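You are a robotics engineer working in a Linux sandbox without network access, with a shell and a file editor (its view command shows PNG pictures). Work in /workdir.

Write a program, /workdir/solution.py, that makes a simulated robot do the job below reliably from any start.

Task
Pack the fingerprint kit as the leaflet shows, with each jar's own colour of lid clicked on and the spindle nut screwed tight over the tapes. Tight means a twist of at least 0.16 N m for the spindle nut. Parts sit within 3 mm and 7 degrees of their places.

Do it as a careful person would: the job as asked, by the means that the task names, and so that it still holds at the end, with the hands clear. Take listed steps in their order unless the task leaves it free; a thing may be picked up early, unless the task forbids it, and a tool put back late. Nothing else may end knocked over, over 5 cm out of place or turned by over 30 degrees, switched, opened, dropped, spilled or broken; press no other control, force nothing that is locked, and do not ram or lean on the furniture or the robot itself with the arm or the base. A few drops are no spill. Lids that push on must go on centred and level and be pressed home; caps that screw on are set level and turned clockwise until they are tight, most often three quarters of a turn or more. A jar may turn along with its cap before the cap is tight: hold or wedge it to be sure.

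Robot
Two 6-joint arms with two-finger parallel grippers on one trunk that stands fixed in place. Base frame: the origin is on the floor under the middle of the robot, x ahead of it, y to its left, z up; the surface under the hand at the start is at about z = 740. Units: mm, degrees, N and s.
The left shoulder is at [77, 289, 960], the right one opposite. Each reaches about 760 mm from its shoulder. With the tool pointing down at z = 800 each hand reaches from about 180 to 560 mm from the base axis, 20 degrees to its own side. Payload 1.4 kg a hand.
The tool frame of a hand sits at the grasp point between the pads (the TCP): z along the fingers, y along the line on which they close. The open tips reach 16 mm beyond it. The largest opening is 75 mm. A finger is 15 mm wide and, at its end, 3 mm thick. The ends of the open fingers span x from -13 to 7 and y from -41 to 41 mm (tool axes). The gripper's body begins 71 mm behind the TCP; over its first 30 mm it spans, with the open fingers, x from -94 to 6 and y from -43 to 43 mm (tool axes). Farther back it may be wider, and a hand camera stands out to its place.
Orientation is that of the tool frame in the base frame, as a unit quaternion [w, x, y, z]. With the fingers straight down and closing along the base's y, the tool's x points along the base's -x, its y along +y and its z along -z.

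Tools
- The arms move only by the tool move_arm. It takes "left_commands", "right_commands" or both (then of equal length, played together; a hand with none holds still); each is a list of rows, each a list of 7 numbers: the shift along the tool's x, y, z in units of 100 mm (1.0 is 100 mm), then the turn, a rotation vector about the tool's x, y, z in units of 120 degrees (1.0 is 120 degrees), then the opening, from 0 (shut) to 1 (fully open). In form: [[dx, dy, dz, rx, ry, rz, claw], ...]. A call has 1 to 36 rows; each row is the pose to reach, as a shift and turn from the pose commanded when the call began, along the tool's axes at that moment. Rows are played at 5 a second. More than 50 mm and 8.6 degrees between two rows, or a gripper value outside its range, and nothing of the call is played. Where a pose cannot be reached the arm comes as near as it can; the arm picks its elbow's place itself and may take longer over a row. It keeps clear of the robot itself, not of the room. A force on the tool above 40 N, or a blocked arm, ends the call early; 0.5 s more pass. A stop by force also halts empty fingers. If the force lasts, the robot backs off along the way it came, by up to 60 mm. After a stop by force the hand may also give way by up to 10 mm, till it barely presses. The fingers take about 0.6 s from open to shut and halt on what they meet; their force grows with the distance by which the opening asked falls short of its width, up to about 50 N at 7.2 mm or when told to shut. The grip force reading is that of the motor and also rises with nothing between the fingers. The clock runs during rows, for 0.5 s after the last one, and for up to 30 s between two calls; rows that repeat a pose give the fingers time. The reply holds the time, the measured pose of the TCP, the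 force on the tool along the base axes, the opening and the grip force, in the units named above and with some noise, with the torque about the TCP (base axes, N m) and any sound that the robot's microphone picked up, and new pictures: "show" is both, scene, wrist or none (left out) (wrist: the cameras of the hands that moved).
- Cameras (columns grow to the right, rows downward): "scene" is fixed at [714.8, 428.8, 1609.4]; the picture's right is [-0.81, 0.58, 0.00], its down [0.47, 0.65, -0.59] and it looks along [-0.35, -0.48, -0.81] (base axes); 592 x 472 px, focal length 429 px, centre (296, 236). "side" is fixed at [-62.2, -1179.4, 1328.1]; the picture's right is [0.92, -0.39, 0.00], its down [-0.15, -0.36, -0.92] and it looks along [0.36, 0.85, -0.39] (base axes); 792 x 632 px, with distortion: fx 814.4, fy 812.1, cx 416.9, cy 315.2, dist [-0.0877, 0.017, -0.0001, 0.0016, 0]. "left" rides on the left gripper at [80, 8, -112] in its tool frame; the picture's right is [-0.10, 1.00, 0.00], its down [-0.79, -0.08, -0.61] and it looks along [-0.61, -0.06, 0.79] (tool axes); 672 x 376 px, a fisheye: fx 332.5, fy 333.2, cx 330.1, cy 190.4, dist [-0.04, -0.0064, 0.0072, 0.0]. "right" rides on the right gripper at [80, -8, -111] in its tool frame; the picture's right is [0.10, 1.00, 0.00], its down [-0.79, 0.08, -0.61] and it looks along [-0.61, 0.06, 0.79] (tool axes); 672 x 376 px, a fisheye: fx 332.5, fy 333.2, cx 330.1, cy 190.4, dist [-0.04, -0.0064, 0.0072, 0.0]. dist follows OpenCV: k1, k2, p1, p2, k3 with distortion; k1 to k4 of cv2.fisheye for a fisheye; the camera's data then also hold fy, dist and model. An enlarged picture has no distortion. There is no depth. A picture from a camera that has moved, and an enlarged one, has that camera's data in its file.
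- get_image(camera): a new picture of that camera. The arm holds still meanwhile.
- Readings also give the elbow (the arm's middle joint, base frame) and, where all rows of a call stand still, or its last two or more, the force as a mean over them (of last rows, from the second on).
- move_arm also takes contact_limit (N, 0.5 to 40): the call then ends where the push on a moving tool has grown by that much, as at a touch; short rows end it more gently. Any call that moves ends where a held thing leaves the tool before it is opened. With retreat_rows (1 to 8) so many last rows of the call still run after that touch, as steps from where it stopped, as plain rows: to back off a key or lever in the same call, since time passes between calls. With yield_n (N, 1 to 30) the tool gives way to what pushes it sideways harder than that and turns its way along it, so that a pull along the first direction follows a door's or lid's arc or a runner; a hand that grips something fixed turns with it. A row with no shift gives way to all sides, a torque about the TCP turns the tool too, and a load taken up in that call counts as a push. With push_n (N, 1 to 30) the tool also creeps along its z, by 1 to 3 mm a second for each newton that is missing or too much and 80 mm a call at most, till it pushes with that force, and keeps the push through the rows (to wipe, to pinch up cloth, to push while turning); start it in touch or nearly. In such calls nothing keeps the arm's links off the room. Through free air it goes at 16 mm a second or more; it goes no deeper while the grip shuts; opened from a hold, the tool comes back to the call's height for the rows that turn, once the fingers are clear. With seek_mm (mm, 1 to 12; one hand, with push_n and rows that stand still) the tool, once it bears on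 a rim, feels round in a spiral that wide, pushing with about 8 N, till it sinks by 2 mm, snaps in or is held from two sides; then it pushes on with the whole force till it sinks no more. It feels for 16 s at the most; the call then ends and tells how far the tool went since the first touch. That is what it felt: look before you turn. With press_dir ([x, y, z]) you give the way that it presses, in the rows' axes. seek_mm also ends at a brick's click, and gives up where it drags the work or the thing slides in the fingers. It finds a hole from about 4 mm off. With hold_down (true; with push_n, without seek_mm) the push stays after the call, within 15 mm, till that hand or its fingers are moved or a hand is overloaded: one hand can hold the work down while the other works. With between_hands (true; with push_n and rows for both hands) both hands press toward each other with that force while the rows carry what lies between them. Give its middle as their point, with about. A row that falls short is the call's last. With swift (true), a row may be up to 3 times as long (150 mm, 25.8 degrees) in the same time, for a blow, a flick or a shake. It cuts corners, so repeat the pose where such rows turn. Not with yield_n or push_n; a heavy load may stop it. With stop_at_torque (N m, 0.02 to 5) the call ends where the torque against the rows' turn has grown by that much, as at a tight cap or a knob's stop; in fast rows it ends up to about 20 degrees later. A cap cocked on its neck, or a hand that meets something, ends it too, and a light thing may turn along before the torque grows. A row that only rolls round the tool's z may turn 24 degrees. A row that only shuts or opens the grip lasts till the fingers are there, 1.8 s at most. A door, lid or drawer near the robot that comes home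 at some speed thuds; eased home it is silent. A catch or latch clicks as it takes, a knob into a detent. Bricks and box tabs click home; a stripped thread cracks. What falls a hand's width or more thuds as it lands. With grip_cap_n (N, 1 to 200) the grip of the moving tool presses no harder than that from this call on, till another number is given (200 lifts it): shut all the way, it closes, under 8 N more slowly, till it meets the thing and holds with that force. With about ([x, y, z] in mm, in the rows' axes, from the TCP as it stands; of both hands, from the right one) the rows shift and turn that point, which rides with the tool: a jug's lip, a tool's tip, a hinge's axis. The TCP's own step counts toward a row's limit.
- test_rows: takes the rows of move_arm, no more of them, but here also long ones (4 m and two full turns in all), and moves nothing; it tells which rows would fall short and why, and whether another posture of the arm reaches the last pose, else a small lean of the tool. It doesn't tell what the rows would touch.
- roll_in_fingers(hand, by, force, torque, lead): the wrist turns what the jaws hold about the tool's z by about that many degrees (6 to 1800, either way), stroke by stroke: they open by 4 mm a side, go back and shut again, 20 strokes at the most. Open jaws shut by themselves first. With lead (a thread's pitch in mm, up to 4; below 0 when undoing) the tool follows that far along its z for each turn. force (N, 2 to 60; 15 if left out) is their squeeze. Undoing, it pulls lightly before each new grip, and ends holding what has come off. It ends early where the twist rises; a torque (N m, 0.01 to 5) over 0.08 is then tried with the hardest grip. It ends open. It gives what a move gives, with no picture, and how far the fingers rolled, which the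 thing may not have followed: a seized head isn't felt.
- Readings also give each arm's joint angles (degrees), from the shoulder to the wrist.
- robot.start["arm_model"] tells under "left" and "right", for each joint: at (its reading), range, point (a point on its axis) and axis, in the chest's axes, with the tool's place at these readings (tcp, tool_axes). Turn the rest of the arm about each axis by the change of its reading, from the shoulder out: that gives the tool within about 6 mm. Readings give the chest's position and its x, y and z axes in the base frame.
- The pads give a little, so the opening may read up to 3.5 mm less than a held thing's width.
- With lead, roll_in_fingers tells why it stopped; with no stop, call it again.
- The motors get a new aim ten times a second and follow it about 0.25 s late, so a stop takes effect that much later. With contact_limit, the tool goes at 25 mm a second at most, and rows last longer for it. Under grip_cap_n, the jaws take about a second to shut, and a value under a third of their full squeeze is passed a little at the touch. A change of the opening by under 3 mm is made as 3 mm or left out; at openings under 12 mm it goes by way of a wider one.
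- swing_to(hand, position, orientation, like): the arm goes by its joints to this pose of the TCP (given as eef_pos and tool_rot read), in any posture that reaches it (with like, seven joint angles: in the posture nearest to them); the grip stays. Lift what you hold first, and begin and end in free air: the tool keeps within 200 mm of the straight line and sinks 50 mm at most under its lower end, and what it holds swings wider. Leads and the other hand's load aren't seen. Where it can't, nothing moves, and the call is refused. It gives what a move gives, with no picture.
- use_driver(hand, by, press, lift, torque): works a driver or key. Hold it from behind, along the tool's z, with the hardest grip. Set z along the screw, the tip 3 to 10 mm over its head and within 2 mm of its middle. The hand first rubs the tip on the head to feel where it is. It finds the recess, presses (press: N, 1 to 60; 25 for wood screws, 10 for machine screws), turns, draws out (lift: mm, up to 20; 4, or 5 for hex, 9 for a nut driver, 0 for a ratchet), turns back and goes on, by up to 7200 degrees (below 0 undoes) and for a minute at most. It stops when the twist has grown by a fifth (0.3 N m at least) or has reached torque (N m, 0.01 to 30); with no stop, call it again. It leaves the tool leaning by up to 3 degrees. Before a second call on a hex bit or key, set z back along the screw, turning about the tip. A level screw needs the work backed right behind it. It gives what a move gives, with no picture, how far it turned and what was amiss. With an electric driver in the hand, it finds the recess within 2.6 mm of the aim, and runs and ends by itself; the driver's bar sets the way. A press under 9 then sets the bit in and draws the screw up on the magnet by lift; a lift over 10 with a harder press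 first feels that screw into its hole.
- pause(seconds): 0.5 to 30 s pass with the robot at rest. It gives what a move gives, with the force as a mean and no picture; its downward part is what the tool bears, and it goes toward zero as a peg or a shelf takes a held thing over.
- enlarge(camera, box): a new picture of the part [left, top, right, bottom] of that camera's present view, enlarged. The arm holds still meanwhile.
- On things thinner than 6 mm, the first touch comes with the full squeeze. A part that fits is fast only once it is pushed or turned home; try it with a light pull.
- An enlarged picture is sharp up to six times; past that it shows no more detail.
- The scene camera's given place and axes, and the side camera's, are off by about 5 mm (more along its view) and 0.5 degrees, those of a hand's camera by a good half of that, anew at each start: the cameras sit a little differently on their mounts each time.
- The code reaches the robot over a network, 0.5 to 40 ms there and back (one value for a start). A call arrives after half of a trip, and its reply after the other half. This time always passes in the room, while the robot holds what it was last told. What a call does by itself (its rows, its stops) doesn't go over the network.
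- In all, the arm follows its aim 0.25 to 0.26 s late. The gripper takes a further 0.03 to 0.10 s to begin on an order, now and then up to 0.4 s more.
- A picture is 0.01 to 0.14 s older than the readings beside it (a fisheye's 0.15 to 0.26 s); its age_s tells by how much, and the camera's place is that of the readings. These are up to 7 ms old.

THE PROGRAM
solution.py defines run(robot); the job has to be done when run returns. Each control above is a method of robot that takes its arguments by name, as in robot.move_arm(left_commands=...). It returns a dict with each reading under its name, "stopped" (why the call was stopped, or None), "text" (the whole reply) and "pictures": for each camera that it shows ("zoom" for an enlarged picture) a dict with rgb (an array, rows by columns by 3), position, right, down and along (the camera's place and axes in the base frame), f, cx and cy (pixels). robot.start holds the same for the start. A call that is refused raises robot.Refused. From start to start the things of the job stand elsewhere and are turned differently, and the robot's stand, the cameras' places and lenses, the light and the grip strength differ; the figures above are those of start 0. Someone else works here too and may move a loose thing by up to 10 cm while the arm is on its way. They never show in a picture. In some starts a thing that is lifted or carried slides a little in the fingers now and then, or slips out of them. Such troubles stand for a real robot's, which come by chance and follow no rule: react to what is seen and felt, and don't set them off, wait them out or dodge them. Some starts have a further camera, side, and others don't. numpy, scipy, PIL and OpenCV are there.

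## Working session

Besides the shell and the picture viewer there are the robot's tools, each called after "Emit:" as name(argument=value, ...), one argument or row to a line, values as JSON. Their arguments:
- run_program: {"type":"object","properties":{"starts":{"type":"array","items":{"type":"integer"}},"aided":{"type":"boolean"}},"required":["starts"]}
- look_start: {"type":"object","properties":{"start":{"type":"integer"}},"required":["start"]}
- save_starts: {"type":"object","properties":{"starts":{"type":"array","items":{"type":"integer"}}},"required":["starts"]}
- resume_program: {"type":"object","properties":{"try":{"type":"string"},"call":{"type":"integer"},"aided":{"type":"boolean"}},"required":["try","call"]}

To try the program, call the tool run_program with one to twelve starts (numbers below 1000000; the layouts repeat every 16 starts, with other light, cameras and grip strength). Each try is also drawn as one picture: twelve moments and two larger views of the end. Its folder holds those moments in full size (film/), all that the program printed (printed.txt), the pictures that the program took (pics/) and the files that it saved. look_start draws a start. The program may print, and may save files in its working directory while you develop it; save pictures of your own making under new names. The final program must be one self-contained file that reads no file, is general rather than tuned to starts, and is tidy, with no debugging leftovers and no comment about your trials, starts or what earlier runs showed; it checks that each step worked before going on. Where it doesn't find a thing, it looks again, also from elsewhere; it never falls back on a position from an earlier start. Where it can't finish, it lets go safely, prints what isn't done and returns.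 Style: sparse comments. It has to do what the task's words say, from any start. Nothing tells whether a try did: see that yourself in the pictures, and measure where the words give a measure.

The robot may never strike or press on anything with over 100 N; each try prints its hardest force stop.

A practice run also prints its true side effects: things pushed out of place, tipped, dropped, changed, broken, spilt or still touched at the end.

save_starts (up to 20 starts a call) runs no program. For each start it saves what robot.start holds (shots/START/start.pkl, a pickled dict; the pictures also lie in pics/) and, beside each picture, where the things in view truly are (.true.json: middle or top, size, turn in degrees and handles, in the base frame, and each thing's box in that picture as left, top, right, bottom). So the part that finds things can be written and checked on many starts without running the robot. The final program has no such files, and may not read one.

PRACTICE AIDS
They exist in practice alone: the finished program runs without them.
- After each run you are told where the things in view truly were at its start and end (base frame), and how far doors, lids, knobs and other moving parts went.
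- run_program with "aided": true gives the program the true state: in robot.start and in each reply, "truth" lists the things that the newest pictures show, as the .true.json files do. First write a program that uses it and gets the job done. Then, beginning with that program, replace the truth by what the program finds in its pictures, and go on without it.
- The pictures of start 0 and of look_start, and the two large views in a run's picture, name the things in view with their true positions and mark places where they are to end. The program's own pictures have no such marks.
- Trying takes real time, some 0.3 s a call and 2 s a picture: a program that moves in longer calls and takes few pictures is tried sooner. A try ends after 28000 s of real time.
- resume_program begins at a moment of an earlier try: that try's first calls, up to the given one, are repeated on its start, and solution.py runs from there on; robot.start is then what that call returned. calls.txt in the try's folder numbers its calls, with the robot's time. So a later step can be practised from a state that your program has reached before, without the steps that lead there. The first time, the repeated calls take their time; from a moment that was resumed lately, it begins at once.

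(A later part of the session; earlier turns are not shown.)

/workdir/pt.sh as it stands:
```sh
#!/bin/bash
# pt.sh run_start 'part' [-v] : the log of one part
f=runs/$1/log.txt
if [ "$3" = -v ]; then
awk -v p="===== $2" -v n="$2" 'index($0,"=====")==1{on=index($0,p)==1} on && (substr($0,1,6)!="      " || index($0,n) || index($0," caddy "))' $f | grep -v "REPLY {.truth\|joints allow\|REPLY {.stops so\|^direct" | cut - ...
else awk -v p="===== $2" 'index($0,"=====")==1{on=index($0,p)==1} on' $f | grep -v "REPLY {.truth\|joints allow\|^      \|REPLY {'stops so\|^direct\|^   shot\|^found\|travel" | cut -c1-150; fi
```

```bash
cd /workdir && ./pt.sh 071_start144 'white cards' -v | cut -c1-200 | head -150; cat exp_deck.py; cat exp_res.py; cat mk.sh
```

```text
===== white cards 3.24
      scene caddy ok share 0.94 n 416 of 443 sur 0.15 [ 0. -0.  0. -0.  0.  0.]
      side caddy ok share 0.87 n 242 of 278 sur 0.17 [ 0.  0. -0. -0.  0. -0.]
      scene white cards NO share 0.26 n 17 of 66 sur 4.08 [ 0.65  0.06  0.55  0.03 -0.31 -0.06]
      side white cards NO share 0.17 n 11 of 66 sur 0.20 [ 0.03 -0.    0.02 -0.   -0.03 -0.01]
   shot 110 t 440.20
   shot 111 t 440.20
  colour 0.29 share [0.26, 0.17] [66, 66]
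FAILURE white cards it did not stay in its place 
      scene caddy ok share 0.81 n 458 of 568 sur 0.06 [ 0. -0.  0. -0. -0. -0.]
      scene caddy ok share 0.80 n 457 of 568 sur 0.06 [ 0. -0.  0. -0. -0. -0.]
   shot 112 t 445.00
      side caddy ok share 0.76 n 272 of 356 sur 0.14 [ 0. -0. -0. -0.  0. -0.]
   shot 113 t 445.00
      scene caddy ok share 0.91 n 519 of 568 sur 0.11 [ 0. -0.  0.  0.  0. -0.]
   shot 114 t 445.00
      scene caddy ok share 0.90 n 510 of 568 sur 0.10 [ 0. -0.  0. -0.  0. -0.]
   shot 115 t 445.00
      side caddy ok share 0.81 n 290 of 356 sur 0.11 [-0. -0.  0.  0. -0.  0.]
   shot 116 t 445.00
      side caddy ok share 0.83 n 295 of 356 sur 0.10 [ 0. -0.  0. -0. -0. -0.]
   shot 117 t 445.00
      left caddy ok share 0.76 n 367 of 491 sur 2.07 [ 1.23  1.2  -1.01  0.17 -0.1   0.08]
   shot 118 t 449.70
      left caddy ok share 0.83 n 285 of 349 sur 1.49 [ 0.68 -0.39 -0.01 -0.06 -0.02  0.09]
   shot 119 t 452.60
      left caddy ok share 0.77 n 285 of 372 sur 1.64 [-0.48 -0.11 -0.2   0.06  0.   -0.16]
   shot 120 t 455.60
      left caddy ok share 0.75 n 253 of 337 sur 1.84 [-0.74  1.21 -0.47  0.19  0.11 -0.04]
   shot 121 t 459.80
   shot 122 t 466.30
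      left caddy NO share 0.58 n 83 of 150 sur 2.25 [ 1.4   0.91 -1.18  0.14 -0.08  0.12]
   shot 123 t 469.80
      left caddy ok share 0.91 n 112 of 121 sur 1.39 [-1.38 -0.01  0.13 -0.01  0.05 -0.14]
   shot 124 t 473.60
      left caddy NO share 0.42 n 17 of 39 sur 2.62 [ 2.4   1.44 -1.35  0.17 -0.07  0.21]
   shot 125 t 477.70
      right caddy ok share 0.97 n 228 of 236 sur 0.91 [ 0.13  0.12  0.38 -0.01 -0.09  0.06]
   shot 126 t 484.70
      right caddy ok share 0.83 n 407 of 488 sur 1.12 [-0.71 -0.17 -0.26 -0.01  0.1  -0.05]
   shot 127 t 487.80
      right caddy ok share 0.86 n 229 of 264 sur 1.68 [-0.56  1.   -0.11  0.09  0.06  0.11]
   shot 128 t 490.80
      right caddy ok share 0.78 n 357 of 463 sur 0.76 [-0.2   0.28 -0.11  0.02  0.03  0.07]
   shot 129 t 494.90
      right caddy ok share 0.63 n 124 of 205 sur 0.72 [ 0.36  0.27  0.38  0.05 -0.06 -0.  ]
   shot 130 t 501.50
      right caddy ok share 0.78 n 368 of 483 sur 1.02 [-0.68  0.09 -0.02  0.02  0.03  0.1 ]
   shot 131 t 505.10
      right caddy ok share 0.63 n 120 of 193 sur 0.57 [-0.27 -0.19 -0.37 -0.03  0.05  0.  ]
   shot 132 t 509.10
      right caddy ok share 0.81 n 412 of 516 sur 1.86 [ 0.03 -1.21 -1.3  -0.16  0.03 -0.02]
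   shot 133 t 513.30
found seated white cards
gone []
      scene caddy ok share 0.83 n 447 of 538 sur 0.06 [ 0. -0.  0. -0. -0. -0.]
      scene white cards ok share 0.89 n 59 of 66 sur 4.35 [-0.28  1.68  0.93 -1.19  0.74  1.18]
   shot 134 t 517.30
      side caddy ok share 0.82 n 273 of 333 sur 0.15 [ 0. -0. -0. -0.  0. -0.]
      side white cards NO share 0.24 n 16 of 66 sur 7.53 [ 0.28  1.5  -0.67 -3.24 -1.18 -1.54]
   shot 135 t 517.30
      scene caddy ok share 0.96 n 511 of 535 sur 0.10 [ 0. -0.  0.  0.  0. -0.]
      scene white cards ok share 0.81 n 54 of 66 sur 3.41 [ 0.09  0.43  0.29 -0.42 -0.67 -0.04]
   shot 136 t 517.30
      scene caddy ok share 0.92 n 497 of 538 sur 0.10 [ 0. -0.  0. -0.  0. -0.]
      scene white cards ok share 0.73 n 49 of 67 sur 1.03 [-0.    0.06  0.04 -0.15 -0.06 -0.02]
   shot 137 t 517.30
      side caddy ok share 0.89 n 294 of 331 sur 0.12 [-0.   -0.    0.01  0.   -0.    0.  ]
      side white cards NO share 0.19 n 13 of 67 sur 1.94 [ 0.06 -0.47  0.6   0.53  0.03 -0.02]
   shot 138 t 517.30
      side caddy ok share 0.88 n 292 of 331 sur 0.10 [-0. -0.  0. -0. -0. -0.]
      side white cards NO share 0.15 n 10 of 67 sur 0.60 [ 0.08 -0.12  0.09 -0.14 -0.09 -0.09]
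   shot 139 t 517.30
===== white cards 118.02
  travel left [ 204.76  410.18 1053.82] via 0.00 20.00 926.66 800.00 1.00 [0.45 0.67 0.67]
      scene caddy ok share 0.91 n 215 of 236 sur 0.37 [-0.  0. -0. -0.  0.  0.]
      side caddy ok share 0.85 n 85 of 105 sur 0.46 [ 0.01  0.01 -0.01 -0.   -0.    0.  ]
      scene white cards ok share 0.69 n 45 of 65 sur 0.44 [ 0.    0.01  0.01 -0.   -0.01 -0.  ]
      side white cards NO share 0.08 n 5 of 65 sur 0.12 [-0. -0.  0.  0.  0.  0.]
   shot 330 t 1481.60
   shot 331 t 1481.60
  seated white cards [-0.54  5.79 -0.78] 3.22 caddy [381.55 -32.64 774.17]
FAILURE white cards it does not sit right 
      scene caddy ok share 0.81 n 245 of 301 sur 0.05 [ 0.  0. -0. -0. -0. -0.]
      scene caddy ok share 0.81 n 245 of 301 sur 0.05 [ 0.  0. -0. -0. -0. -0.]
   shot 332 t 1483.70
      side caddy ok share 0.84 n 97 of 116 sur 0.06 [ 0.  0. -0.  0. -0.  0.]
   shot 333 t 1483.70
      scene caddy ok share 0.95 n 287 of 301 sur 0.10 [ 0.  0. -0.  0.  0.  0.]
   shot 334 t 1483.70
      scene caddy ok share 0.95 n 286 of 301 sur 0.08 [ 0.  0. -0. -0.  0.  0.]
   shot 335 t 1483.70
      side caddy ok share 0.86 n 100 of 116 sur 0.27 [ 0.  0. -0.  0. -0.  0.]
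   shot 336 t 1483.70
      side caddy ok share 0.88 n 102 of 116 sur 0.17 [ 0.  0. -0.  0. -0.  0.]
   shot 337 t 1483.70
      left caddy ok share 0.85 n 108 of 124 sur 0.71 [ 0.35  0.26 -0.22  0.05 -0.05 -0.  ]
   shot 338 t 1489.00
      left caddy ok share 0.84 n 102 of 136 sur 1.01 [ 0.16 -0.74  0.5  -0.1  -0.04 -0.04]
      left white cards NO share 0.23 n 15 of 65 sur 0.16 [-0.   -0.02 -0.    0.    0.   -0.  ]
   shot 339 t 1491.80
      left caddy ok share 0.85 n 120 of 124 sur 2.58 [-1.17 -1.16  0.05 -0.09  0.07 -0.2 ]
      left white cards NO share 0.22 n 14 of 65 sur 0.47 [-0.   -0.02  0.05 -0.01  0.   -0.01]
   shot 340 t 1494.80
      left caddy ok share 0.79 n 162 of 201 sur 1.20 [-0.31 -0.13  0.14  0.02 -0.01 -0.11]
      left white cards ok share 0.71 n 46 of 65 sur 1.07 [-0.    0.07 -0.11 -0.    0.03  0.01]
   shot 341 t 1499.20
      left caddy NO share 0.96 n 46 of 47 sur 1.70 [ 0.9   0.04 -0.13  0.01 -0.01  0.17]
   shot 342 t 1505.90
      left caddy ok share 0.85 n 116 of 140 sur 0.98 [ 0.27 -0.27  0.11 -0.03 -0.08 -0.05]
      left white cards ok share 0.76 n 74 of 97 sur 0.31 [ 0.    0.01  0.   -0.    0.01  0.02]
   shot 343 t 1509.40
      left caddy NO share 0.24 n 11 of 47 sur 2.33 [-1.43 -0.32  0.11 -0.05  0.28  0.05]
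   shot 344 t 1513.40
      left caddy ok share 0.88 n 166 of 183 sur 1.76 [ 1.96  0.44  0.01  0.05 -0.18  0.09]
      left white cards ok share 0.43 n 28 of 65 sur 0.53 [-0.03 -0.06  0.05 -0.01 -0.01 -0.02]
   shot 345 t 1517.50
      right caddy ok share 0.87 n 222 of 235 sur 1.32 [-1.03  0.8   0.03  0.08  0.08  0.09]
      right white cards ok share 0.46 n 30 of 65 sur 0.61 [ 0.    0.05  0.01 -0.01 -0.01  0.01]
   shot 346 t 1524.50
      right caddy ok share 0.66 n 153 of 207 sur 1.18 [-0.44 -0.14 -0.21  0.01  0.09 -0.09]
      right white cards NO share 0.20 n 9 of 44 sur 0.21 [-0.01 -0.    0.03  0.01  0.   -0.  ]
   shot 347 t 1527.60
      right caddy NO share 0.84 n 53 of 64 sur 1.19 [ 0.46 -0.38 -0.02 -0.02 -0.04 -0.1 ]
      right white cards NO share 0.18 n 15 of 85 sur 1.80 [-0.03  0.16  0.03 -0.08 -0.02  0.13]
   shot 348 t 1530.70
      right caddy ok share 0.81 n 188 of 233 sur 0.61 [-0.2   0.01  0.16  0.01  0.03  0.02]
      right white cards NO share 0.24 n 6 of 25 sur 0.21 [ 0.01 -0.02  0.03 -0.01 -0.    0.  ]
   shot 349 t 1534.70
      right caddy NO share 0.89 n 17 of 20 sur 1.04 [-0.68  0.3  -0.06  0.04  0.11 -0.01]
   shot 350 t 1541.40
      right caddy NO share 0.95 n 56 of 54 sur 1.57 [-0.05 -0.98 -0.69 -0.13 -0.    0.01]
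      right white cards NO share 0.35 n 12 of 29 sur 4.00 [ 1.96 -2.26 -1.54 -0.27 -0.11 -0.2 ]
   shot 351 t 1544.80
      right caddy ok share 0.92 n 109 of 123 sur 0.92 [-0.1   0.09  0.39  0.01 -0.05  0.05]
   shot 352 t 1548.70
      right caddy ok share 0.74 n 111 of 134 sur 1.90 [-1.03 -0.58 -1.25 -0.09  0.13  0.03]
      right white cards NO share 0.19 n 6 of 31 sur 0.47 [-0.02  0.03 -0.05  0.01  0.    0.  ]
   shot 353 t 1552.90
gone []
      scene caddy ok share 0.82 n 250 of 306 sur 0.05 [ 0.  0. -0. -0. -0. -0.]
      scene white cards NO share 0.54 n 35 of 65 sur 0.14 [-0.  0. -0.  0.  0.  0.]
   shot 354 t 1555.90
      side caddy ok share 0.83 n 99 of 119 sur 0.05 [ 0.  0. -0.  0. -0.  0.]
      side white cards NO share 0.23 n 15 of 65 sur 0.15 [ 0.   -0.01  0.   -0.01 -0.   -0.  ]
   shot 355 t 1555.90
      scene caddy ok share 0.95 n 292 of 306 sur 0.10 [ 0.  0. -0.  0.  0.  0.]
      scene white cards ok share 0.72 n 47 of 65 sur 0.17 [-0. -0.  0. -0. -0.  0.]
   shot 356 t 1555.90
      scene caddy ok share 0.95 n 291 of 306 sur 0.08 [ 0.  0. -0. -0.  0.  0.]
#MAIN


def misplace(packer, part, where):
    plan = packer.plan(part)
    packer.way, packer.setbacks = plan, 0
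    packer.take(part, plan)
    arm = plan.arm
    for xy in where:
        site = packer.caddy.pose @ pose([*xy, 0])
        if packer.best_turn(arm, site, 0) is not None: break
    target = packer.bring(arm, lambda: site, 0)
    arm.slide(target(6))
    arm.open(arm.width + 12); packer.robot.pause(seconds=1)
    arm.rise(60)
    log('MISPLACED', part.name, site[:3, 3])
    part.lose(); arm.load = None


def run(robot):
    packer, _ = resume(robot, Packer, '069_start*/d*.pkl')
    packer.unsure = False
    jobs = {'black lid': [(-77, 45), (-30, 45)], 'white lid': [(85, -40), (22, 45)], 'red lid': [(24, 50), (-77, 45)], 'lower tape': [(-77, 45), (22, 45)], 'spindle nut': [(-120, 45), (-30, 50)]}
    attempt = packer.attempt
    def hooked(step, part, tries):
        if step == packer.pack and part.name in jobs:
            try:
                if packer.unsure: packer.take_stock()
                misplace(packer, part, jobs.pop(part.name))
            except Exception as e:
                log('FAILURE (topple)', part.name, __import__('traceback').format_exc())
            packer.unsure = True
        return attempt(step, part, tries if step != packer.pack else 5)
    packer.attempt = hooked
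    undone = packer.work()
    for arm in packer.arms:
        packer.withdraw(arm); packer.park(arm)
    print('Not done: ' + ', '.join(undone) if undone else 'The kit is packed.')
#MAIN


def resume(robot, cls, pattern):
    import glob
    start = dict(robot.start); start['pictures'] = {}
    for name in ('scene', 'side', 'left', 'right'):
        try: start['pictures'][name] = robot.get_image(camera=name)['pictures'][name]
        except robot.Refused: pass
    class R:
        def __getattr__(s, k): return getattr(robot, k)
    r = R(); r.start = start
    w = cls(r)
    here = np.r_[start['left_eef_pos'], start['right_eef_pos']]
    best = None
    for f in glob.glob('/workdir/runs/' + pattern):
        d = pickle.load(open(f, 'rb'))
        e = norm(np.concatenate([forward(s, a[0]['q'])[:3, 3] for s, a in zip((1, -1), d['arms'])]) - here) + abs(max(float(a[0].get('clock', 0)) for a in d['arms']) - start['clock'])
        if best is None or e < best[0]: best = e, f
    log('===== resume', best)
    return w, w.restore(best[1])
#!/bin/bash
# mk.sh [-f] files... : concatenates into solution.py; -f strips the #DBG lines
python3 - "$@" <<'P'
import sys
files=sys.argv[1:];final=files[0]=='-f';out=''
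for f in files[final:]:
    s=open(f).read()
    if '#MAIN\n' in s: s=s.split('#MAIN\n',1)[1]
    out+=s
if final: out=''.join(l for l in out.splitlines(True) if '#DBG' not in l)
compile(out,'solution.py','exec')
open('solution.py','w').write(out)
P
```

```bash
cd /workdir; ./pt.sh 071_start144 'white cards' | cut -c1-220 | head -120; cat src/b_shapes.py
```

```text
===== white cards 3.24
  colour 0.29 share [0.26, 0.17] [66, 66]
FAILURE white cards it did not stay in its place 
gone []
===== white cards 118.02
  seated white cards [-0.54  5.79 -0.78] 3.22 caddy [381.55 -32.64 774.17]
FAILURE white cards it does not sit right 
gone []
plan white cards 3.90 right Grip(width=56, tips=44, heading=0) pitch 5.00 heading 6.29 site None q [32.06 51.33 67.83 53.02 94.   24.37]
    DOUBT white cards right share [0.07] [0.51] merit -16.24 -5.22 [ 6.01  7.46  0.41  0.01 -0.59 20.79]
    DOUBT white cards right+scene+side share [0.07 0.71 0.07] [0.5  0.52 0.34] merit -16.43 -4.60 [ 5.93  5.87  0.04 -1.41  0.05 19.88]
  colour 0.39 share [0.5, 0.52, 0.34] [85, 31, 56]
    lower [-1.16 -0.54 -2.77] dq [  1.77   4.2   -3.06  -1.68   0.   -18.12] err [-0.04 -0.23 -0.23  0.07  0.   -0.03]
    DOUBT white cards right share [0.28] [0.55] merit -2.74 7.55 [ 0.72  0.46 -0.08 -0.22 -0.13  2.28]
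  colour 0.49 share [0.28, 0.56, 0.4] [85, 40, 54]
    lower [-2.06 -2.42  5.18] dq [ 0.22  1.34  4.11 -5.98  0.    0.  ] err [ 0.    0.12  0.83 -1.85 -0.3  -0.1 ]
    lower [-3.25 -2.4   2.71] dq [-0.23  0.43  1.6  -1.97  0.    0.  ] err [ 0.07  0.25  0.16 -1.25  0.04  0.18]
    lower [-1.02 -0.97  6.14] dq [-0.04  0.67  1.4  -2.13  0.    0.  ] err [ 0.    0.07  1.23 -1.89 -0.09  0.02]
    lower [-3.87 -3.07  1.95] dq [ 0.06  0.49  1.65 -1.98  0.    0.  ] err [-0.08  0.35 -0.18 -1.08 -0.17 -0.03]
    lower [-2.12 -1.61  4.8 ] dq [-0.18  0.6   1.31 -2.01  0.    0.  ] err [-0.03  0.22  0.62 -1.5  -0.07  0.01]
FAILURE white cards the hand does not get to its place 
gone []
plan white cards 10.62 left Grip(width=56, tips=44, heading=0) pitch 30.00 heading 6.28 site None q [ 46.07  52.57  68.35  38.71 112.01  51.17]
  colour 0.54 share [0.14, 0.44, 0.08] [85, 34, 25]
    lower [ 0.24  1.22 -0.73] dq [-0.45  1.26  2.21 -3.26  0.    0.  ] err [ 0.01  0.16 -0.51  0.34 -0.18 -0.13]
  colour 0.59 share [0.24, 0.05] [85, 20]
FAILURE white cards it is not where it was seen 
gone []
plan white cards 13.67 right Grip(width=56, tips=44, heading=0) pitch 35.00 heading 5.84 site None q [ 37.02  27.96 113.12   2.95 107.61  24.82]
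  colour 0.35 share [0.26, 0.63] [86, 34]
    lower [ 0.57 -1.79  1.55] dq [-0.31  2.16  1.8  -4.13  0.    0.  ] err [ 0.15  0.24 -0.   -0.23 -0.1  -0.02]
    DOUBT white cards right share [0.36] [0.43] merit -9.96 -8.93 [-0.3   1.4  -0.06 -0.25  0.04 -6.62]
    DOUBT white cards right+scene+side share [0.36 0.5  0.  ] [0.43 0.3  0.  ] merit -25.91 -12.73 [-0.34  1.39 -0.07 -0.26  0.04 -6.63]
  colour 0.40 share [0.43, 0.3] [86, 21]
    lower [2.21 0.21 4.3 ] dq [ 1.79  5.52  0.1  -2.94  4.34  7.29] err [-0.28  0.28  0.35 -0.24 -1.09 -0.31]
    REPLY {'stopped': 'stopped in row 3 (right hand): the held thing left the tool; the commanded pose is now the measured one', 'stopped in row 3 (ri
FAILURE white cards it has slipped out of the fingers 
gone []
plan white cards 14.10 right Grip(width=16, tips=42, heading=90) pitch -5.00 heading 96.48 site None q [ 38.29  52.96  66.66  58.25  93.1  -59.46]
    DOUBT white cards right share [0.71] [0.78] merit 4.35 10.87 [-0.08  1.11  0.01 -0.02  0.07 -1.23]
    DOUBT white cards right+scene+side share [0.7  0.38 0.3 ] [0.78 0.39 0.28] merit -0.74 9.30 [-0.08  1.12  0.01 -0.02  0.07 -1.24]
    lower [ 1.06 -0.93 -0.36] dq [-0.33  1.34  1.88 -3.08  0.    1.27] err [ 0.09 -0.15  0.16 -0.03 -0.08  0.08]
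    DOUBT white cards right share [0.76] [0.81] merit 10.43 12.89 [ 0.08 -1.29 -0.   -0.04  0.11 -0.17]
    DOUBT white cards right+scene+side share [0.76 0.35 0.38] [0.83 0.44 0.37] merit 11.17 18.49 [ 0.08 -1.29 -0.01 -0.04  0.11 -0.17]
    lower [ 0.39 -0.21  1.02] dq [ 0.37  1.91  4.25 -6.09  0.    0.  ] err [ 0.03 -0.01  0.24 -0.18 -0.09 -0.24]
  off [ 0.27 -0.32 -1.    0.24  0.33  0.31]
  gripped 15.60
    DOUBT white cards right share [0.59] [0.85] merit 7.07 11.29 [-0.34 21.23  7.33 30.96  0.23  0.01]
    DOUBT white cards right+scene+side share [0.59 0.42 0.1 ] [0.85 0.89 0.57] merit -12.86 28.70 [-0.34 21.22  7.33 30.95  0.22 -0.  ]
  in hand [-0.33 24.74 12.5  35.38  0.27  0.02] 15.60
  bring -84.34 [ 11.94  44.43 101.76  23.31  48.73  97.59]
  align [ 0.9 -2.6 49.6] 0.45 +- [0.11 0.3  0.23 0.31 0.08 0.15] force [0.2 0.2 2.5] cams 1
    lower [-0.84  0.49  0.41] dq [ 0.61  1.83  0.77 -2.69  0.    0.  ] err [ 0.03 -0.   -0.03 -0.07  0.2   0.17]
    DOUBT caddy right share [0.96] [0.96] merit 19.52 22.66 [-0.87  0.76 -0.15 -0.02 -0.06  0.26]
  align [-0.4  -0.26 35.43] 0.23 +- [0.1  0.4  0.25 0.41 0.08 0.13] force [-1.3 -0.7  3. ] cams 1
    lower [-0.24 -0.3  -0.19] dq [ 0.03  1.49  0.23 -1.66  0.    0.  ] err [ 0.07  0.06 -0.13  0.11 -0.01  0.02]
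  crept 7 24.81 [-1.02  2.95 12.65] force 5.50
  crept 6 12.65 [-1.14  4.1  12.38] force 6.80
  crept 7 12.38 [-0.96  4.28 12.39] force 7.60
  crept 7 12.39 [-1.05  8.12 11.7 ] force 9.20
  RIM
    DOUBT white cards right+scene+side share [0.76 0.   0.  ] [0.86 0.   0.  ] merit 14.78 20.54 [-0.02 -1.78 -3.32  0.21 -0.11 -0.07]
  align [-0.96  0.9  42.19] 0.36 +- [0.13 1.09 0.47 1.03 0.11 0.17] force [ 0.7  0.4 -4.9] cams 3
    lower [-0.98 -0.58 -0.96] dq [-0.17  1.19  0.15 -1.33  0.   -0.43] err [ 0.03 -0.16  0.17 -0.43 -0.09  0.12]
    DOUBT caddy right share [0.92] [0.94] merit 5.24 22.05 [-0.53 -1.04 -0.29 -0.15  0.17 -0.12]
  align [-0.66  0.51 34.48] 0.52 +- [0.11 1.08 0.42 1.02 0.09 0.14] force [-2.2  0.   2.5] cams 1
  watched [-0.66  0.51 34.48] 0.52
    lower [ 0.84 -0.17  0.46] dq [-0.27  1.38  0.55 -1.98 -0.6   0.  ] err [-0.12  0.18  0.15 -0.09 -0.55 -0.02]
  crept 7 25.46 [-0.19  1.9   8.21] force 5.90
  crept 2 8.21 [-0.68  3.02  8.4 ] force 7.10
  crept 4 8.40 [-0.64  3.3   8.32] force 7.10
  crept 4 8.32 [-0.33  5.1   6.77] force 7.30
  colour 0.51 share [0.4] [80]
  seated white cards [-0.  0.  0.] 0.00 caddy [381.48 -32.98 774.2 ]
from a_geom import *
#MAIN


# ---------------------------------------------------------------- shapes

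class Shape:
    """Edges for fitting to pictures, and upright boxes and cylinders for occlusion and collision."""

    def __init__(self):
        self.edges = np.zeros((0, 3, 3))  # point, tangent, direction towards the darker side (or zero)
        self.rods = np.zeros((0, 11))     # point on the axis, axis, free side (or zero), radius, taper
        self.solids = np.zeros((0, 7))    # centre, half sizes, round or not
        self.cores = np.zeros((0, 7))

    def line(self, a, b, spacing=4, dark=(0, 0, 0)):
        points = between(a, b, int(norm(np.subtract(b, a)) / spacing) + 1)
        rows = np.stack(np.broadcast_arrays(points, unit(np.subtract(b, a, dtype=float)), dark), 1)
        self.edges = np.vstack([self.edges, rows])
        return self

    def ring(self, radius, z, at=(0, 0), dark=False):
        out = circle(int(12 + 1.4 * radius))
        rows = np.stack([radius * out + [*at, z], np.cross(Z, out), -out * dark], 1)
        self.edges = np.vstack([self.edges, rows])
        return self

    def rod(self, a, b, r0, r1, free=(0, 0, 0), count=0):
        length = norm(np.subtract(b, a))
        ends = [[*end, *np.subtract(b, a) / length, *free, radius, (r1 - r0) / length] for end, radius in ((a, r0), (b, r1))]
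        self.rods = np.vstack([self.rods, between(*ends, count or int(length / 3) + 1)])
        return self

    def rim(self, radius, z, bevel):
        out = circle(int(12 + 1.4 * radius))
        rows = np.c_[(radius - bevel) * out + (z - bevel) * Z, np.cross(Z, out), unit(out + Z), 0 * out[:, :2] + [bevel, 0]]
        self.rods = np.vstack([self.rods, rows])
        return self

    def solid(self, centre, half, is_round=False, core=None):
        self.solids = np.vstack([self.solids, [*centre, *half, is_round]])
        if core is not None:
            self.cores = np.vstack([self.cores, [*centre, *np.subtract(core, 0.3), is_round]])
        return self

    def lathe(self, profile, rings, at=(0, 0)):
        for (r0, z0), (r1, z1) in zip(profile, profile[1:]):
            if z1 - z0 > 3:
                self.rod((*at, z0), (*at, z1), r0, r1)
            if z1 > z0:
                wide, slim, half = max(r0, r1), min(r0, r1), (z1 - z0) / 2
                self.solid((*at, z0 + half), (wide, wide, half), True, (slim, slim, half + 0.25))
        for radius, z in rings:
            self.ring(radius, z, at)
        return self

    def box(self, low, high, bevel=0.0, spacing=4):
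        low, high = np.add(low, bevel), np.subtract(high, bevel)
        corners = grid(*zip(low, high))
        for i, j in grid(range(8), range(8)).astype(int):
            if i < j and (corners[i] != corners[j]).sum() == 1:
                step = 2 * unit(corners[j] - corners[i])
                if bevel:
                    free = unit(np.sign((corners[i] + corners[j] - low - high).round(3)))
                    self.rod(corners[i] + step / 2, corners[j] - step / 2, bevel, bevel, free, 20)
                else:
                    self.line(corners[i] + step, corners[j] - step, spacing)
        half = (high - low) / 2
        return self.solid(low + half, half + bevel, core=half + 0.7 * bevel)

    @property
    def spheres(self):
        return np.vstack([np.pad(self.edges[::3, 0], ((0, 0), (0, 1))), self.rods[::3, [0, 1, 2, 9]]])

    def outline(self, eye):
        centre, axis, free, radius, taper = np.hsplit(self.rods, [3, 6, 9, 10])
        along = ((eye - centre) * axis).sum(1, keepdims=True)
        across = eye - centre - along * axis
        cosine = (radius + taper * along) / np.maximum(norm(across, axis=1, keepdims=True), 1e-6)
        rows, ridge = [self.edges], (free[:, 2] > 0) & (radius[:, 0] < 1.5) & ((across * free)[:, :2].sum(1) > 0)
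        for sign in (1, -1):
            out = cosine * unit(across) + sign * np.sqrt(np.maximum(1 - cosine ** 2, 0)) * np.cross(axis, unit(across))
            exists = (abs(cosine[:, 0]) < 1) & (((out - 0.7 * free) * free).sum(1) >= 0)
            rows.append(np.stack([centre + radius * out, axis + taper * out, 0 * out], 1)[exists])
            ridge &= ~exists
        rows = np.vstack(rows + [np.stack([centre + radius * Z, axis, 0 * free], 1)[ridge]])
        return rows[~Solids([(pose(), self.cores)]).hide(eye, rows[:, 0])]


class Solids:
    def __init__(self, groups):
        groups = [(T, rows) for T, rows in groups if len(rows)]
        self.frames = np.vstack([np.zeros((0, 4, 4))] + [T @ pose(rows[:, :3]) for T, rows in groups])
        rows = np.vstack([np.zeros((0, 7))] + [rows for _, rows in groups])
        self.half, self.is_round = rows[:, 3:6], rows[:, 6] > 0

    def hide(self, eye, points, margin=0.0):
        """Which points lie behind or inside a solid."""
        frames = inverse(self.frames)
        start = apply(frames, np.atleast_2d(eye))
        way = apply(frames, points) - start + 1e-9
        half = (self.half + [margin, margin, 0])[:, None]
        t0, t1 = (-half - start) / way, (half - start) / way
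        near, far = np.minimum(t0, t1).max(-1), np.maximum(t0, t1).min(-1)
        a, b = (way[..., :2] ** 2).sum(-1), (way * start)[..., :2].sum(-1)
        root = np.sqrt(np.maximum(b * b - a * ((start[..., :2] ** 2).sum(-1) - half[..., 0] ** 2), 0))
        near = np.where(self.is_round[:, None], np.maximum(near, (-b - root) / a), near)
        far = np.where(self.is_round[:, None], np.minimum(far, (-b + root) / a), far)
        return ((near < far) & (near < 1) & (far > 0)).any(0)

    def distance(self, points, limit=60.0):
        flat = points.reshape(-1, 3)
        best = np.full(len(flat), float(limit))
        for T, half, is_round in zip(self.frames, self.half, self.is_round):
            near = np.flatnonzero((abs(flat - T[:3, 3]) < abs(T[:3, :3]) @ half + limit).all(1))
            local = abs((flat[near] - T[:3, 3]) @ T[:3, :3])
            if is_round:
                local[:, 0], local[:, 1] = np.hypot(local[:, 0], local[:, 1]), -1e3
            gap = local - half
            best[near] = np.minimum(best[near], norm(np.maximum(gap, 0), axis=1) + np.minimum(gap.max(1), 0))
        return best.reshape(points.shape[:-1])


def caddy_shape():
    shape = Shape().box((-170, -80, TABLE - DECK), (170, 80, 0), spacing=7)
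    shape.edges = shape.edges[shape.edges[:, 0, 2] > TABLE - DECK + 1]
    for x, radius in ((-140, 6.75), (-98, 6.75), (-56, 6.75), (-5, 12.75), (53, 19.75)):
        shape.ring(radius, 0, (x, 42), dark=True)
    shape.ring(27, 0, (-125, -40), dark=True).ring(27, 0, (-60, -40)).ring(27, 0, (5, -40))
    shape.ring(22.8, 0, (-60, -40), dark=True)
    for x, sign in grid((66, 104, 142), (1, -1)):
        shape.line((x + sign * 8.75, -67, 0), (x + sign * 8.75, -13, 0), dark=-sign * X)
        shape.line((x - 7, sign * 28.75 - 40, 0), (x + 7, sign * 28.75 - 40, 0), dark=-sign * Y)
    return shape.lathe([(12, 0), (12, 47), (9, 50), (3, 50), (3, 61.3), (2.3, 62)], [(12, 47), (9, 50), (2.3, 62)], (125, 40))


def finger_shape(opening):
    outer = [(6.5, 2.5, 13.3), (6.9, 3.6, 5.9), (6.7, 5.2, -3.2), (7.1, 6.8, -13), (7.7, 8.9, -19.5), (7.8, 12.5, -28.4),
             (8.2, 19.7, -46.4)]
    inner = [(-1.8, 0, 15.8), (-4.7, -0.2, 14.8), (-12.3, -0.2, 7), (-17.7, -0.1, 0.9), (-27, 0.4, -9.6), (-41.3, 1.4, -25.7)]
    slices = [(-8, 3, 11, 16), (-15, 4, 4, 11), (-24, 5.5, -6, 4), (-37, 9, -20, -6), (-55, 16, -38, -20), (-94, 23, -71, -38)]
    shape = Shape().solid((-42, 0, -86), (52, 45, 15))
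    for sign in (1, -1):
        for line in (outer, inner) if opening > 30 else (outer,):
            points = np.add(line, opening / 2 * Y) * [1, sign, 1]
                shape.line(a, b, 2.5)
        for back, thick, low, high in slices:
            centre = ((back + 7.5) / 2, sign * (opening + thick) / 2, (low + high) / 2)
            shape.solid(centre, ((7.5 - back) / 2, thick / 2, (high - low) / 2))
    return shape


CADDY = caddy_shape()
JAR = Shape().lathe([(21, 0), (21, 36), (18, 36), (18, 45), (17, 46)], [(21, 1.5), (21, 23), (21, 35.7), (18, 45), (15.9, 46)])
LID = Shape().lathe([(22.4, 0), (22.4, 13), (21, 15)], [(22.4, 0)]).rim(21.9, 15, 1)
CARD = Shape().box((-8, -28, 0), (8, 28, 66), bevel=2.2)
INK = Shape().box((-8, -27.6, 0), (8, 27.6, 66), bevel=2.2)
TAPE = Shape().lathe([(27, 0), (27, 24)], [(27, 0), (27, 24), (14.7, 24), (12.9, 24)])
NUT = Shape().lathe([(18, 0), (18, 16), (16, 18)], [(18, 0)]).rim(17.2, 18, 1.2)
TORCH = Shape().lathe([(11.9, 0), (11.9, 62), (14.4, 68), (14.4, 86)], [(11.9, 1), (14.4, 86), (12, 86)])
LOUPE = Shape().lathe([(19, 0), (19, 26), (16, 29), (16, 44)], [(19, 1.4), (19, 26), (16, 44), (12.9, 44)])
BRUSH = Shape().lathe([(6, 0), (6, 82), (6.5, 82), (6.5, 98), (7, 98), (9.5, 113), (12, 128), (12, 128.2), (8, 134)],
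                      [(6, 1), (6.5, 82), (7, 98), (12, 128), (8, 134)])
WAND = Shape().lathe([(6, 0), (6, 82), (7.9, 82), (7.9, 101), (7, 102)], [(6, 1), (7.9, 82), (7, 102)])
BRUSH_RACK = Shape().box((-80, -25, 0), (80, 25, 26))
CARD_RACK = Shape().box((-75, -40, 0), (75, 40, 20))
LEAFLET = Shape().box((0, -109, 0), (2, 311, 300), spacing=12).box((-0.2, -73, 11), (0, 73, 80), spacing=7)
LEAFLET.solid((60, 101, 150), (58, 200, 150))
FURNITURE = Shape().solid((500, 0, TABLE - 50), (600, 1500, 50)).solid((40, 0, 830), (120, 430, 30))
FURNITURE.solid((0, 0, 1200), (45, 45, 400), True)
FURNITURE.solid((60, 300, 920), (50, 50, 70), True).solid((60, -300, 920), (50, 50, 70), True)
```

```bash
cd /workdir && cat src/c1_track.py src/c2_detect.py; cat offl.py; ls runs/071_start144 | head -30; ls runs/071_start144/*.pkl | wc -l
```

```text
from b_shapes import *
#MAIN


# ---------------------------------------------------------------- fitting shapes to pictures

STEP = 1e-3
NUDGES = from_twist(np.vstack([np.zeros(6), STEP * np.eye(6)]))


def image_edges(picture, T, rows):
    """Pixels of the edge points and their normals, which point to the darker side where that is known."""
    points = rows[:, 0]
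    pixels, ahead, aside = picture.project(apply(T, np.stack([points, points + 0.1 * rows[:, 1], points + 0.1 * rows[:, 2]])))
    normals = unit(ahead - pixels)[:, ::-1] * [-1, 1]
    return pixels, np.where(((aside - pixels) * normals).sum(1, keepdims=True) < 0, -normals, normals)


def pixel_rates(picture, T, points):
    pixels = picture.project(apply(T @ NUDGES, points))
    return np.moveaxis(pixels[1:] - pixels[0], 0, -1) / STEP


def contrast(before, after, darkens):
    step = before - after
    size = np.where(darkens, np.maximum(step.mean(-1), 0), norm(step, axis=-1) / 1.7)
    return size, ((before + after).mean(-1) / 2 + 0.03) ** -0.6


def find_edges(picture, pixels, normals, darkens, reach):
    """Offsets along the normals to the likeliest edges, and how strong those are."""
    offsets = np.arange(-np.ceil(reach) - 1.5, np.ceil(reach) + 1.6, 0.5)
    line = pixels[:, None] + normals[:, None] * offsets[:, None]
    aside = 1.5 * (normals[:, None, ::-1] * [-1, 1])
    values = sample(picture.linear, np.stack([line - aside, line, line + aside])).mean(0)
    size, gain = contrast(values[:, :-4], values[:, 4:], darkens[:, None])
    offsets = offsets[3:-3]
    peak = (size[:, 1:-1] >= size[:, 2:]) & (size[:, 1:-1] > size[:, :-2])
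    strength = np.where(peak, (size * gain)[:, 1:-1], 0)
    j = (np.sqrt(strength) * np.exp(-(offsets / reach) ** 2)).argmax(1)
    i = np.arange(len(j))
    a, b, c = size[i, j], size[i, j + 1], size[i, j + 2]
    return offsets[j] + np.clip(0.25 * (a - c) / np.minimum(a - 2 * b + c, -1e-9), -0.5, 0.5), strength[i, j]


def best_shift(picture, pixels, normals, darkens, spread):
    """The shift in the picture, within the given covariance, that lays most edge points on edges."""
    reach = np.minimum(3.5 * np.sqrt(np.diag(spread)), 200) + 1
    step = max(1.0, np.sqrt(reach.prod()) / 14)
    shift, score = np.zeros(2), 0
    image = picture.linear if step < 2.5 else cv2.GaussianBlur(picture.linear, (0, 0), step / 2.5)
    for step, reach, image in ((step, reach, image), (max(1.0, step / 3), np.full(2, step), picture.linear)):
        shifts = shift + grid(*[step * np.arange(-n, n + 1) for n in (reach / step).astype(int)])
        spots = pixels + shifts[:, None]
        size, gain = contrast(*sample(image, np.stack([spots - step * normals, spots + step * normals])), darkens)
        scores = (np.minimum(size * gain, 0.35) / 0.35 * picture.holds(spots)).mean(1)
        scores -= 0.006 * (shifts @ np.linalg.inv(spread + np.eye(2)) * shifts).sum(1)
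        shift, score = shifts[scores.argmax()], scores.max()
    return shift, score


class Fit:
    """The pose of a shape in a picture, starting from a guess with a known covariance in the shape's frame."""

    FAINT, SWELL = 0.05, 0.2

    def __init__(self, picture, shape, guess, spread, others):
        self.picture, self.shape, self.guess, self.others = picture, shape, guess, others
        self.spread = spread + 1e-8 * np.eye(6)
        self.pose, self.count, self.share, self.surprise, self.length, self.score = guess, 0, 0.0, 0.0, 0.0, 0.0
        rows = self.visible(guess)
        self.size = len(rows)
        if len(rows) >= 12:
            self.refine(self.search(rows[::len(rows) // 120 + 1]))

    def visible(self, T):
        rows = self.shape.outline(inverse(T)[:3, 3])
        points = apply(T, rows[:, 0])
        keep = self.picture.holds(self.picture.project(points)) & (points[:, 2] > 20)
        return rows[keep][~self.others.hide(np.zeros(3), points[keep], 1.5)]

    def search(self, rows):
        rates = pixel_rates(self.picture, self.guess, rows[:, 0])
        mean_rate = rates.mean(0)
        shift_spread = mean_rate @ self.spread @ mean_rate.T
        gain = self.spread @ mean_rate.T @ np.linalg.inv(shift_spread + 0.01 * np.eye(2))
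        rest = self.spread - gain @ mean_rate @ self.spread
        warp = np.sqrt(np.einsum('nai,ij,naj', rates, rest, rates) / len(rows))
        count = int(min(40, warp ** 2 / 2)) + 1
        draws = np.random.default_rng(0).multivariate_normal(np.zeros(6), rest, count, check_valid='ignore')
        draws[0] = 0
        found = []
        for draw in draws:
            edges = image_edges(self.picture, self.guess @ from_twist(draw), rows)
            shift, score = best_shift(self.picture, *edges, rows[:, 2].any(1), shift_spread)
            found.append((score, draw, edges[0] + shift))
        _, state, target = max(found, key=lambda item: item[0])
        for _ in range(2):
            state = state + gain @ (target - image_edges(self.picture, self.guess @ from_twist(state), rows)[0]).mean(0)
        self.reach = np.clip(2 + 1.5 * warp, 3, 12)
        return state

    def refine(self, state):
        """Besides the pose, it allows for an outline that looks a little too wide or too slim all round."""
        prior = np.linalg.inv(np.pad(self.spread, (0, 1)) + np.diag([0] * 6 + [self.SWELL ** 2]))
        for reach in np.geomspace(self.reach, 2, 3 + int(self.reach / 3)):
            T = self.guess @ from_twist(state)
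            rows = self.visible(T)
            if len(rows) < 12:
                return
            pixels, normals = image_edges(self.picture, T, rows)
            offsets, strength = find_edges(self.picture, pixels, normals, rows[:, 2].any(1), reach)
            rates = np.einsum('na,nai->ni', normals, pixel_rates(self.picture, T, rows[:, 0]))
            noise = np.hypot(0.25, 0.1 * norm(rates[:, :3], axis=1))
            trust = np.clip(strength / self.FAINT - 0.7, 0, 1) * min(1, 40 / len(rows)) / noise ** 2
            rates = np.c_[rates, np.sign(((pixels - pixels.mean(0)) * normals).sum(1))]
            step = np.zeros(7)
            for scale in (reach / 2, reach / 3, reach / 4, reach / 4):
                weights = trust / (1 + ((offsets - rates @ step) / np.maximum(scale, 1.3 * noise)) ** 2) ** 1.5
                normal = rates.T @ (weights[:, None] * rates)
                step = np.linalg.solve(normal + prior, rates.T @ (weights * offsets) - prior[:, :6] @ state)
            state = to_twist(from_twist(state) @ from_twist(step[:6]))
        misses = offsets - rates @ step
        self.information = (normal - np.outer(normal[6], normal[6]) / (normal + prior)[6, 6])[:6, :6]
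        self.pose, self.pull = self.guess @ from_twist(state), rates.T[:6] @ (weights * misses)
        hits, gaps = (abs(misses) < 2.5 * noise) & (strength > self.FAINT), pixels[:, None] - pixels
        self.rows, self.hits = rows, hits  #DBG
        lengths = 1 / np.exp(-(gaps ** 2).sum(-1) / 144 - (gaps * normals).sum(-1) ** 2 / 2.25).sum(1)  # each line counts once
        self.count, self.share, self.length, self.score = hits.sum(), hits.mean(), lengths.sum(), lengths @ (hits - 0.4)
        self.surprise = np.sqrt(state @ prior[:6, :6] @ state)

    def merit(self, rival):
        return min(rival.size, 30) / 0.6 * self.score / max(self.length, rival.length, 1e-6) - self.surprise ** 2 / 2


class Belief:
    """One Gaussian over the errors of the arms and cameras and the poses of all things."""

    def __init__(self):
        self.mean, self.cov = np.zeros(0), np.zeros((0, 0))

    def add(self, sigma):
        block = slice(len(self.mean), len(self.mean) + len(sigma))
        self.mean, self.cov = np.pad(self.mean, (0, len(sigma))), np.pad(self.cov, (0, len(sigma)))
        self.fade(block, 0, sigma)
        return block

    def fade(self, block, keep, sigma):
        keep = np.broadcast_to(keep, len(sigma))
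        self.mean[block] *= keep
        self.cov[block] *= keep[:, None]
        self.cov[:, block] *= keep
        self.cov[block, block] += np.diag((1 - keep ** 2) * np.square(sigma))

    def loosen(self, block, sigma):
        self.cov[block, block] += np.diag(np.square(sigma))

    def linearise(self, function, origin=None):
        poses = function(self.mean + np.vstack([0 * self.mean, STEP * np.eye(len(self.mean))]))
        twists = to_twist(inverse(poses[0] if origin is None else origin) @ poses)
        return poses[0], twists[0], (twists[1:] - twists[0]).T / STEP

    def predict(self, function):
        T, _, rates = self.linearise(function)
        return T, rates @ self.cov @ rates.T

    def update(self, function, seen, information, pull=np.zeros(6)):
        start = self.mean
        for _ in range(5):
            _, miss, rates = self.linearise(function, seen)
            gain = self.cov @ rates.T @ np.linalg.inv(np.eye(6) + information @ rates @ self.cov @ rates.T)
            before, self.mean = self.mean, start + gain @ (pull - information @ (miss + rates @ (start - self.mean)))
            if abs(rates @ (self.mean - before)).max() < 0.5:
                break
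        self.cov = self.cov - gain @ information @ rates @ self.cov
        self.cov = (self.cov + self.cov.T) / 2
from c1_track import *
#MAIN


# ---------------------------------------------------------------- finding things by colour

WOOD, GLARE, GREEN, BLACK, WHITE, RED, ORANGE, BLUE, PURPLE, YELLOW, BRASS, HIDDEN = range(12)
COLOURS = np.array([  # warmth, magenta and brightness against the table's, then their spreads
    (0.02, -0.02, -0.05, 0.11, 0.05, 0.45), (-0.16, 0.01, 0.45, 0.07, 0.04, 0.3), (-0.35, -0.115, 0.3, 0.08, 0.035, 0.35),
    (-0.36, 0.02, -0.7, 0.1, 0.06, 0.5), (-0.34, -0.01, 0.7, 0.08, 0.035, 0.35), (0.5, 0.7, -0.4, 0.25, 0.2, 0.55),
    (0.56, 0.08, -0.45, 0.17, 0.09, 0.45), (-0.85, 0.04, -0.15, 0.15, 0.07, 0.4), (-0.4, 0.8, -0.9, 0.2, 0.28, 0.4),
    (0.04, -0.22, 0.6, 0.09, 0.05, 0.22), (0.35, -0.33, -0.15, 0.25, 0.1, 0.5)], np.float32)
OPPONENTS = np.array([(0.707, 0, -0.707), (0.707, -1.414, 0.707), (0.333, 0.333, 0.333)], np.float32).T
WORK_LOW, WORK_HIGH = np.array([170, -620]), np.array([800, 600])


class View:
    """A picture taken from a known place, as a map of colour names."""

    def __init__(self, picture, place, robot_solids):
        self.picture, self.eye, self.to_camera = picture, place[:3, 3], inverse(place)
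        shades = np.log(cv2.GaussianBlur(picture.rgb.astype(np.float32), (0, 0), 0.8) + 6) @ OPPONENTS
        shades -= self.table_shade(shades)
        cost = [(((shades - mean) / spread) ** 2).sum(-1) + 2 * np.log(spread.prod()) for mean, spread in COLOURS.reshape(-1, 2, 3)]
        self.names = np.pad(np.argmin(cost, 0).astype(np.uint8)[1:-1, 1:-1], 1, constant_values=HIDDEN)
        self.cover(robot_solids)

    name = 'view'  #DBG
    def camera(self, x, picture):
        return inverse(self.to_camera)

    def cover(self, solids):
        for T, half in zip(solids.frames, solids.half):
            cuts = np.linspace(-1, 1, int(half[1] / 50) + 2)
            for span in zip(cuts, cuts[1:]):
                corners = apply(self.to_camera @ T, grid((-1, 0, 1), span, (-1, 0, 1)) * (half + 4))
                if corners[:, 2].max() > 20:
                    hull = cv2.convexHull(self.picture.project(corners[corners[:, 2] > 0]).round().astype(np.int32))
                    cv2.fillConvexPoly(self.names, hull, HIDDEN)

    def table_shade(self, shades):
        pixels = self.picture.project(apply(self.to_camera, grid(range(200, 800, 6), range(-500, 550, 6), [TABLE])))
        found = sample(shades, np.vstack([pixels[self.picture.holds(pixels)], self.picture.centre]))
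        shade = np.array([0.4, -0.02, 0])
        for _ in range(4):
            weights = np.exp(-(((found - shade)[:, :2] / [0.1, 0.06]) ** 2).sum(1)) + 1e-9
            shade = weights @ found / weights.sum()
        return shade.astype(np.float32)

    def colours(self, points):
        local = apply(self.to_camera, points)
        u, v = np.moveaxis(np.clip(self.picture.project(local).round(), 0, self.picture.size - 1).astype(int), -1, 0)
        names = np.where(local[..., 2] > 20, self.names[v, u], HIDDEN)
        return names, (names != HIDDEN) * np.minimum(1, self.picture.focal[0] / norm(local, axis=-1)) ** 2

    def lettering(self, T):
        """How plainly a line of print shows near the top of a card pack at this pose."""
        eye = locus(inverse(T), self.eye)
        points = apply(T, grid([8 * np.sign(eye[0])], range(-18, 19, 3), (41, 49, 57)))
        shades = np.log(sample(self.picture.linear, self.picture.project(apply(self.to_camera, points))).sum(1) + 0.03)
        ridge = np.median(shades.reshape(-1, 3) @ [-0.5, 1, -0.5])
        return min(abs(ridge), 0.2) * self.colours(points)[1].min() * abs(unit(eye)[0])


class Patch:
    """The part of a thing that has one colour, as an upright box or cylinder."""

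    def __init__(self, colour, half, bottom, top, is_round=True):
        self.colour, self.centre, self.half = colour, (bottom + top) / 2 * Z, np.array([*half, (top - bottom) / 2])
        self.body = Solids([(pose(), Shape().solid(self.centre, self.half, is_round).solids)])
        self.step = np.clip(np.median(self.half) / 3, 4, 16)
        lattice = np.outer(np.arange(100), 1.22074 ** -np.arange(1, 4)) % 1
        self.points = self.centre + (2 * lattice - 1) * (self.half + 2.5 * self.step)

    def match(self, views, poses):
        """How much more of the patch's outline has its colour than of what lies around it."""
        points, sums = apply(poses, self.points), np.zeros((2, 2, len(poses)))
        for view in views:
            names, weights = view.colours(points)
            if weights.any():
                eyes = np.repeat(apply(inverse(poses), view.eye[None]), len(self.points), 1)
                inside = self.body.hide(eyes.reshape(-1, 3), (3 * self.points - 2 * eyes).reshape(-1, 3)).reshape(names.shape)
                weights = weights * np.array([inside, ~inside])
                sums += [(weights * (names == self.colour)).sum(-1), weights.sum(-1)]
        return sums[0, 0] / (sums[1, 0] + 6) - (sums[0, 1] + 6) / (sums[1, 1] + 12)

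    def spots(self, views, height, low, high, taken):
        xs, ys = np.arange(low[0], high[0], self.step), np.arange(low[1], high[1], self.step)
        spots, total, weight = grid(xs, ys, [height]), 0, 0.1
        for names, weights in (view.colours(spots) for view in views):
            total, weight = total + weights * (names == self.colour), weight + weights
        share = (total / weight).reshape(len(xs), len(ys))
        peaks = cv2.blur(share, (3, 3)) - cv2.blur(share, (int(4 * self.half.max() / self.step) | 1,) * 2)
        order = np.argsort(-np.where(taken.distance(spots, 5) > 3, peaks.ravel(), -1))
        return spots[order[:250]]

    def search(self, views, rest, yaws, low, high, taken):
        """The likeliest poses, each the resting pose turned and shifted on the level, with their scores."""
        centre = apply(rest, self.centre[None])[0]
        spots = self.spots(views, centre[2], low, high, taken)[::1 + len(yaws) // 4]
        place = lambda rows: pose(rows[:, :3]) @ spin(Z, rows[:, 3]) @ pose(-centre) @ rest
        rows = np.array([(*spot, yaw) for spot in spots for yaw in yaws])
        scores, found = self.match(views, place(rows)), []
        while len(rows) and len(found) < 4:
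            best = rows[scores.argmax()]
            apart = norm(rows[:, :2] - best[:2], axis=1) > 6 * self.step
            rows, scores = rows[apart], scores[apart]
            moves = grid(*[(-self.step, 0, self.step)] * 2, [0], (-6, 0, 6) if len(yaws) > 1 else [0])
            for scale in (1, 1, 0.5, 0.25):
                near = self.match(views, place(best + scale * moves))
                best = best + scale * moves[near.argmax()]
            found.append((near.max() * (best[0] > WORK_LOW[0]), place(best[None])[0]))
        return sorted(found, key=lambda item: -item[0])
import sys; sys.path.insert(0,'/workdir/src')
from h_job import *
import a_geom, e_world, d_arm, f_survey, g_plan, h_job, json, glob
from PIL import Image
def plog(*a): print(*['%.2f' % v if isinstance(v, (float, np.floating)) else v for v in a])
def verbose(on=True):
    for m in (a_geom, e_world, d_arm, f_survey, g_plan, h_job): m.log = plog if on else (lambda *a: 0)
class R:
    class Refused(Exception): pass
    def __init__(s, n): s.start = pickle.load(open(f'/workdir/shots/{n}/start.pkl', 'rb'))
def load_pic(f):
    d = json.load(open(f[:-4] + '.json')); d['rgb'] = np.array(Image.open(f).convert('RGB')); return Picture(d)
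def pics(run): return sorted(glob.glob(f'/workdir/runs/{run}/pics/*.png'))
def world(run, dump, cls=None):
    r = R(0); side = any('side' in f for f in pics(run))
    if not side: r.start['pictures'].pop('side')
    w = (cls or Packer)(r); w.args = w.restore(f'/workdir/runs/{run}/{dump}')
    World.save = lambda s, source, picture: cv2.imwrite('/workdir/v/o.png', picture.drawn) if hasattr(picture, 'drawn') else 0
    verbose(); return w
calls.txt
d097.pkl
d099.pkl
d101.pkl
d103.pkl
d105.pkl
d107.pkl
d109.pkl
d111.pkl
d139.pkl
d141.pkl
d143.pkl
d180.pkl
d186.pkl
d251.pkl
d293.pkl
d299.pkl
d309.pkl
d315.pkl
d323.pkl
d329.pkl
d331.pkl
d365.pkl
d399.pkl
d433.pkl
d481.pkl
d483.pkl
d485.pkl
d487.pkl
d489.pkl
63
```

```bash
cd /workdir && cat mm.py; python3 mm.py 071 3 144:110 144:111 144:479 144:330 144:331 144:478; ls runs/071_start144/pics | wc -l; ls runs/071_start144/pics | sed -n 1,12p; ls runs/071_start144/pics | tail -12; cat runs/071_start144/calls.txt | head -20
```

```text
import cv2,numpy as np,sys
# mm.py run cols start:shot ... : montage over several starts
run,cols=sys.argv[1],int(sys.argv[2]);ims=[]
for a in sys.argv[3:]:
    r,n=a.split(':');im=cv2.imread('runs/%s_start%s/s%03d.jpg'%(run,r,int(n)))
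    if im is None: continue
    if im.shape[1]==1008: im=im[:470,180:830]
    else: im=cv2.resize(im,None,fx=470/im.shape[0],fy=470/im.shape[0],interpolation=cv2.INTER_AREA);im=np.pad(im,((0,0),(0,max(0,650-im.shape[1])),(0,0)))[:470,:650]
    im=im.copy();cv2.putText(im,a,(5,20),0,0.7,(0,255,255),2);ims.append(im)
while len(ims)%cols: ims.append(0*ims[0])
cv2.imwrite('v/m.png',np.vstack([np.hstack(ims[i:i+cols]) for i in range(0,len(ims),cols)]))
708
1003_right.json
1003_right.png
1005_right.json
1005_right.png
1007_right.json
1007_right.png
1009_right.json
1009_right.png
1011_right.json
1011_right.png
1013_right.json
1013_right.png
988_left.json
988_left.png
990_left.json
990_left.png
992_left.json
992_left.png
994_left.json
994_left.png
996_left.json
996_left.png
998_left.json
998_left.png
1 0.8 s swing_to
2 1.5 s swing_to
3 2.2 s swing_to
4 5.1 s move_arm
5 5.8 s swing_to
6 8.3 s move_arm
7 8.3 s get_image
8 8.3 s get_image
9 8.4 s enlarge
10 8.4 s enlarge
11 8.4 s enlarge
12 8.4 s enlarge
13 24.9 s swing_to
14 27.6 s move_arm
15 27.6 s get_image
16 30.3 s move_arm
17 30.3 s get_image
18 33.0 s move_arm
19 33.0 s get_image
20 37.0 s move_arm
```

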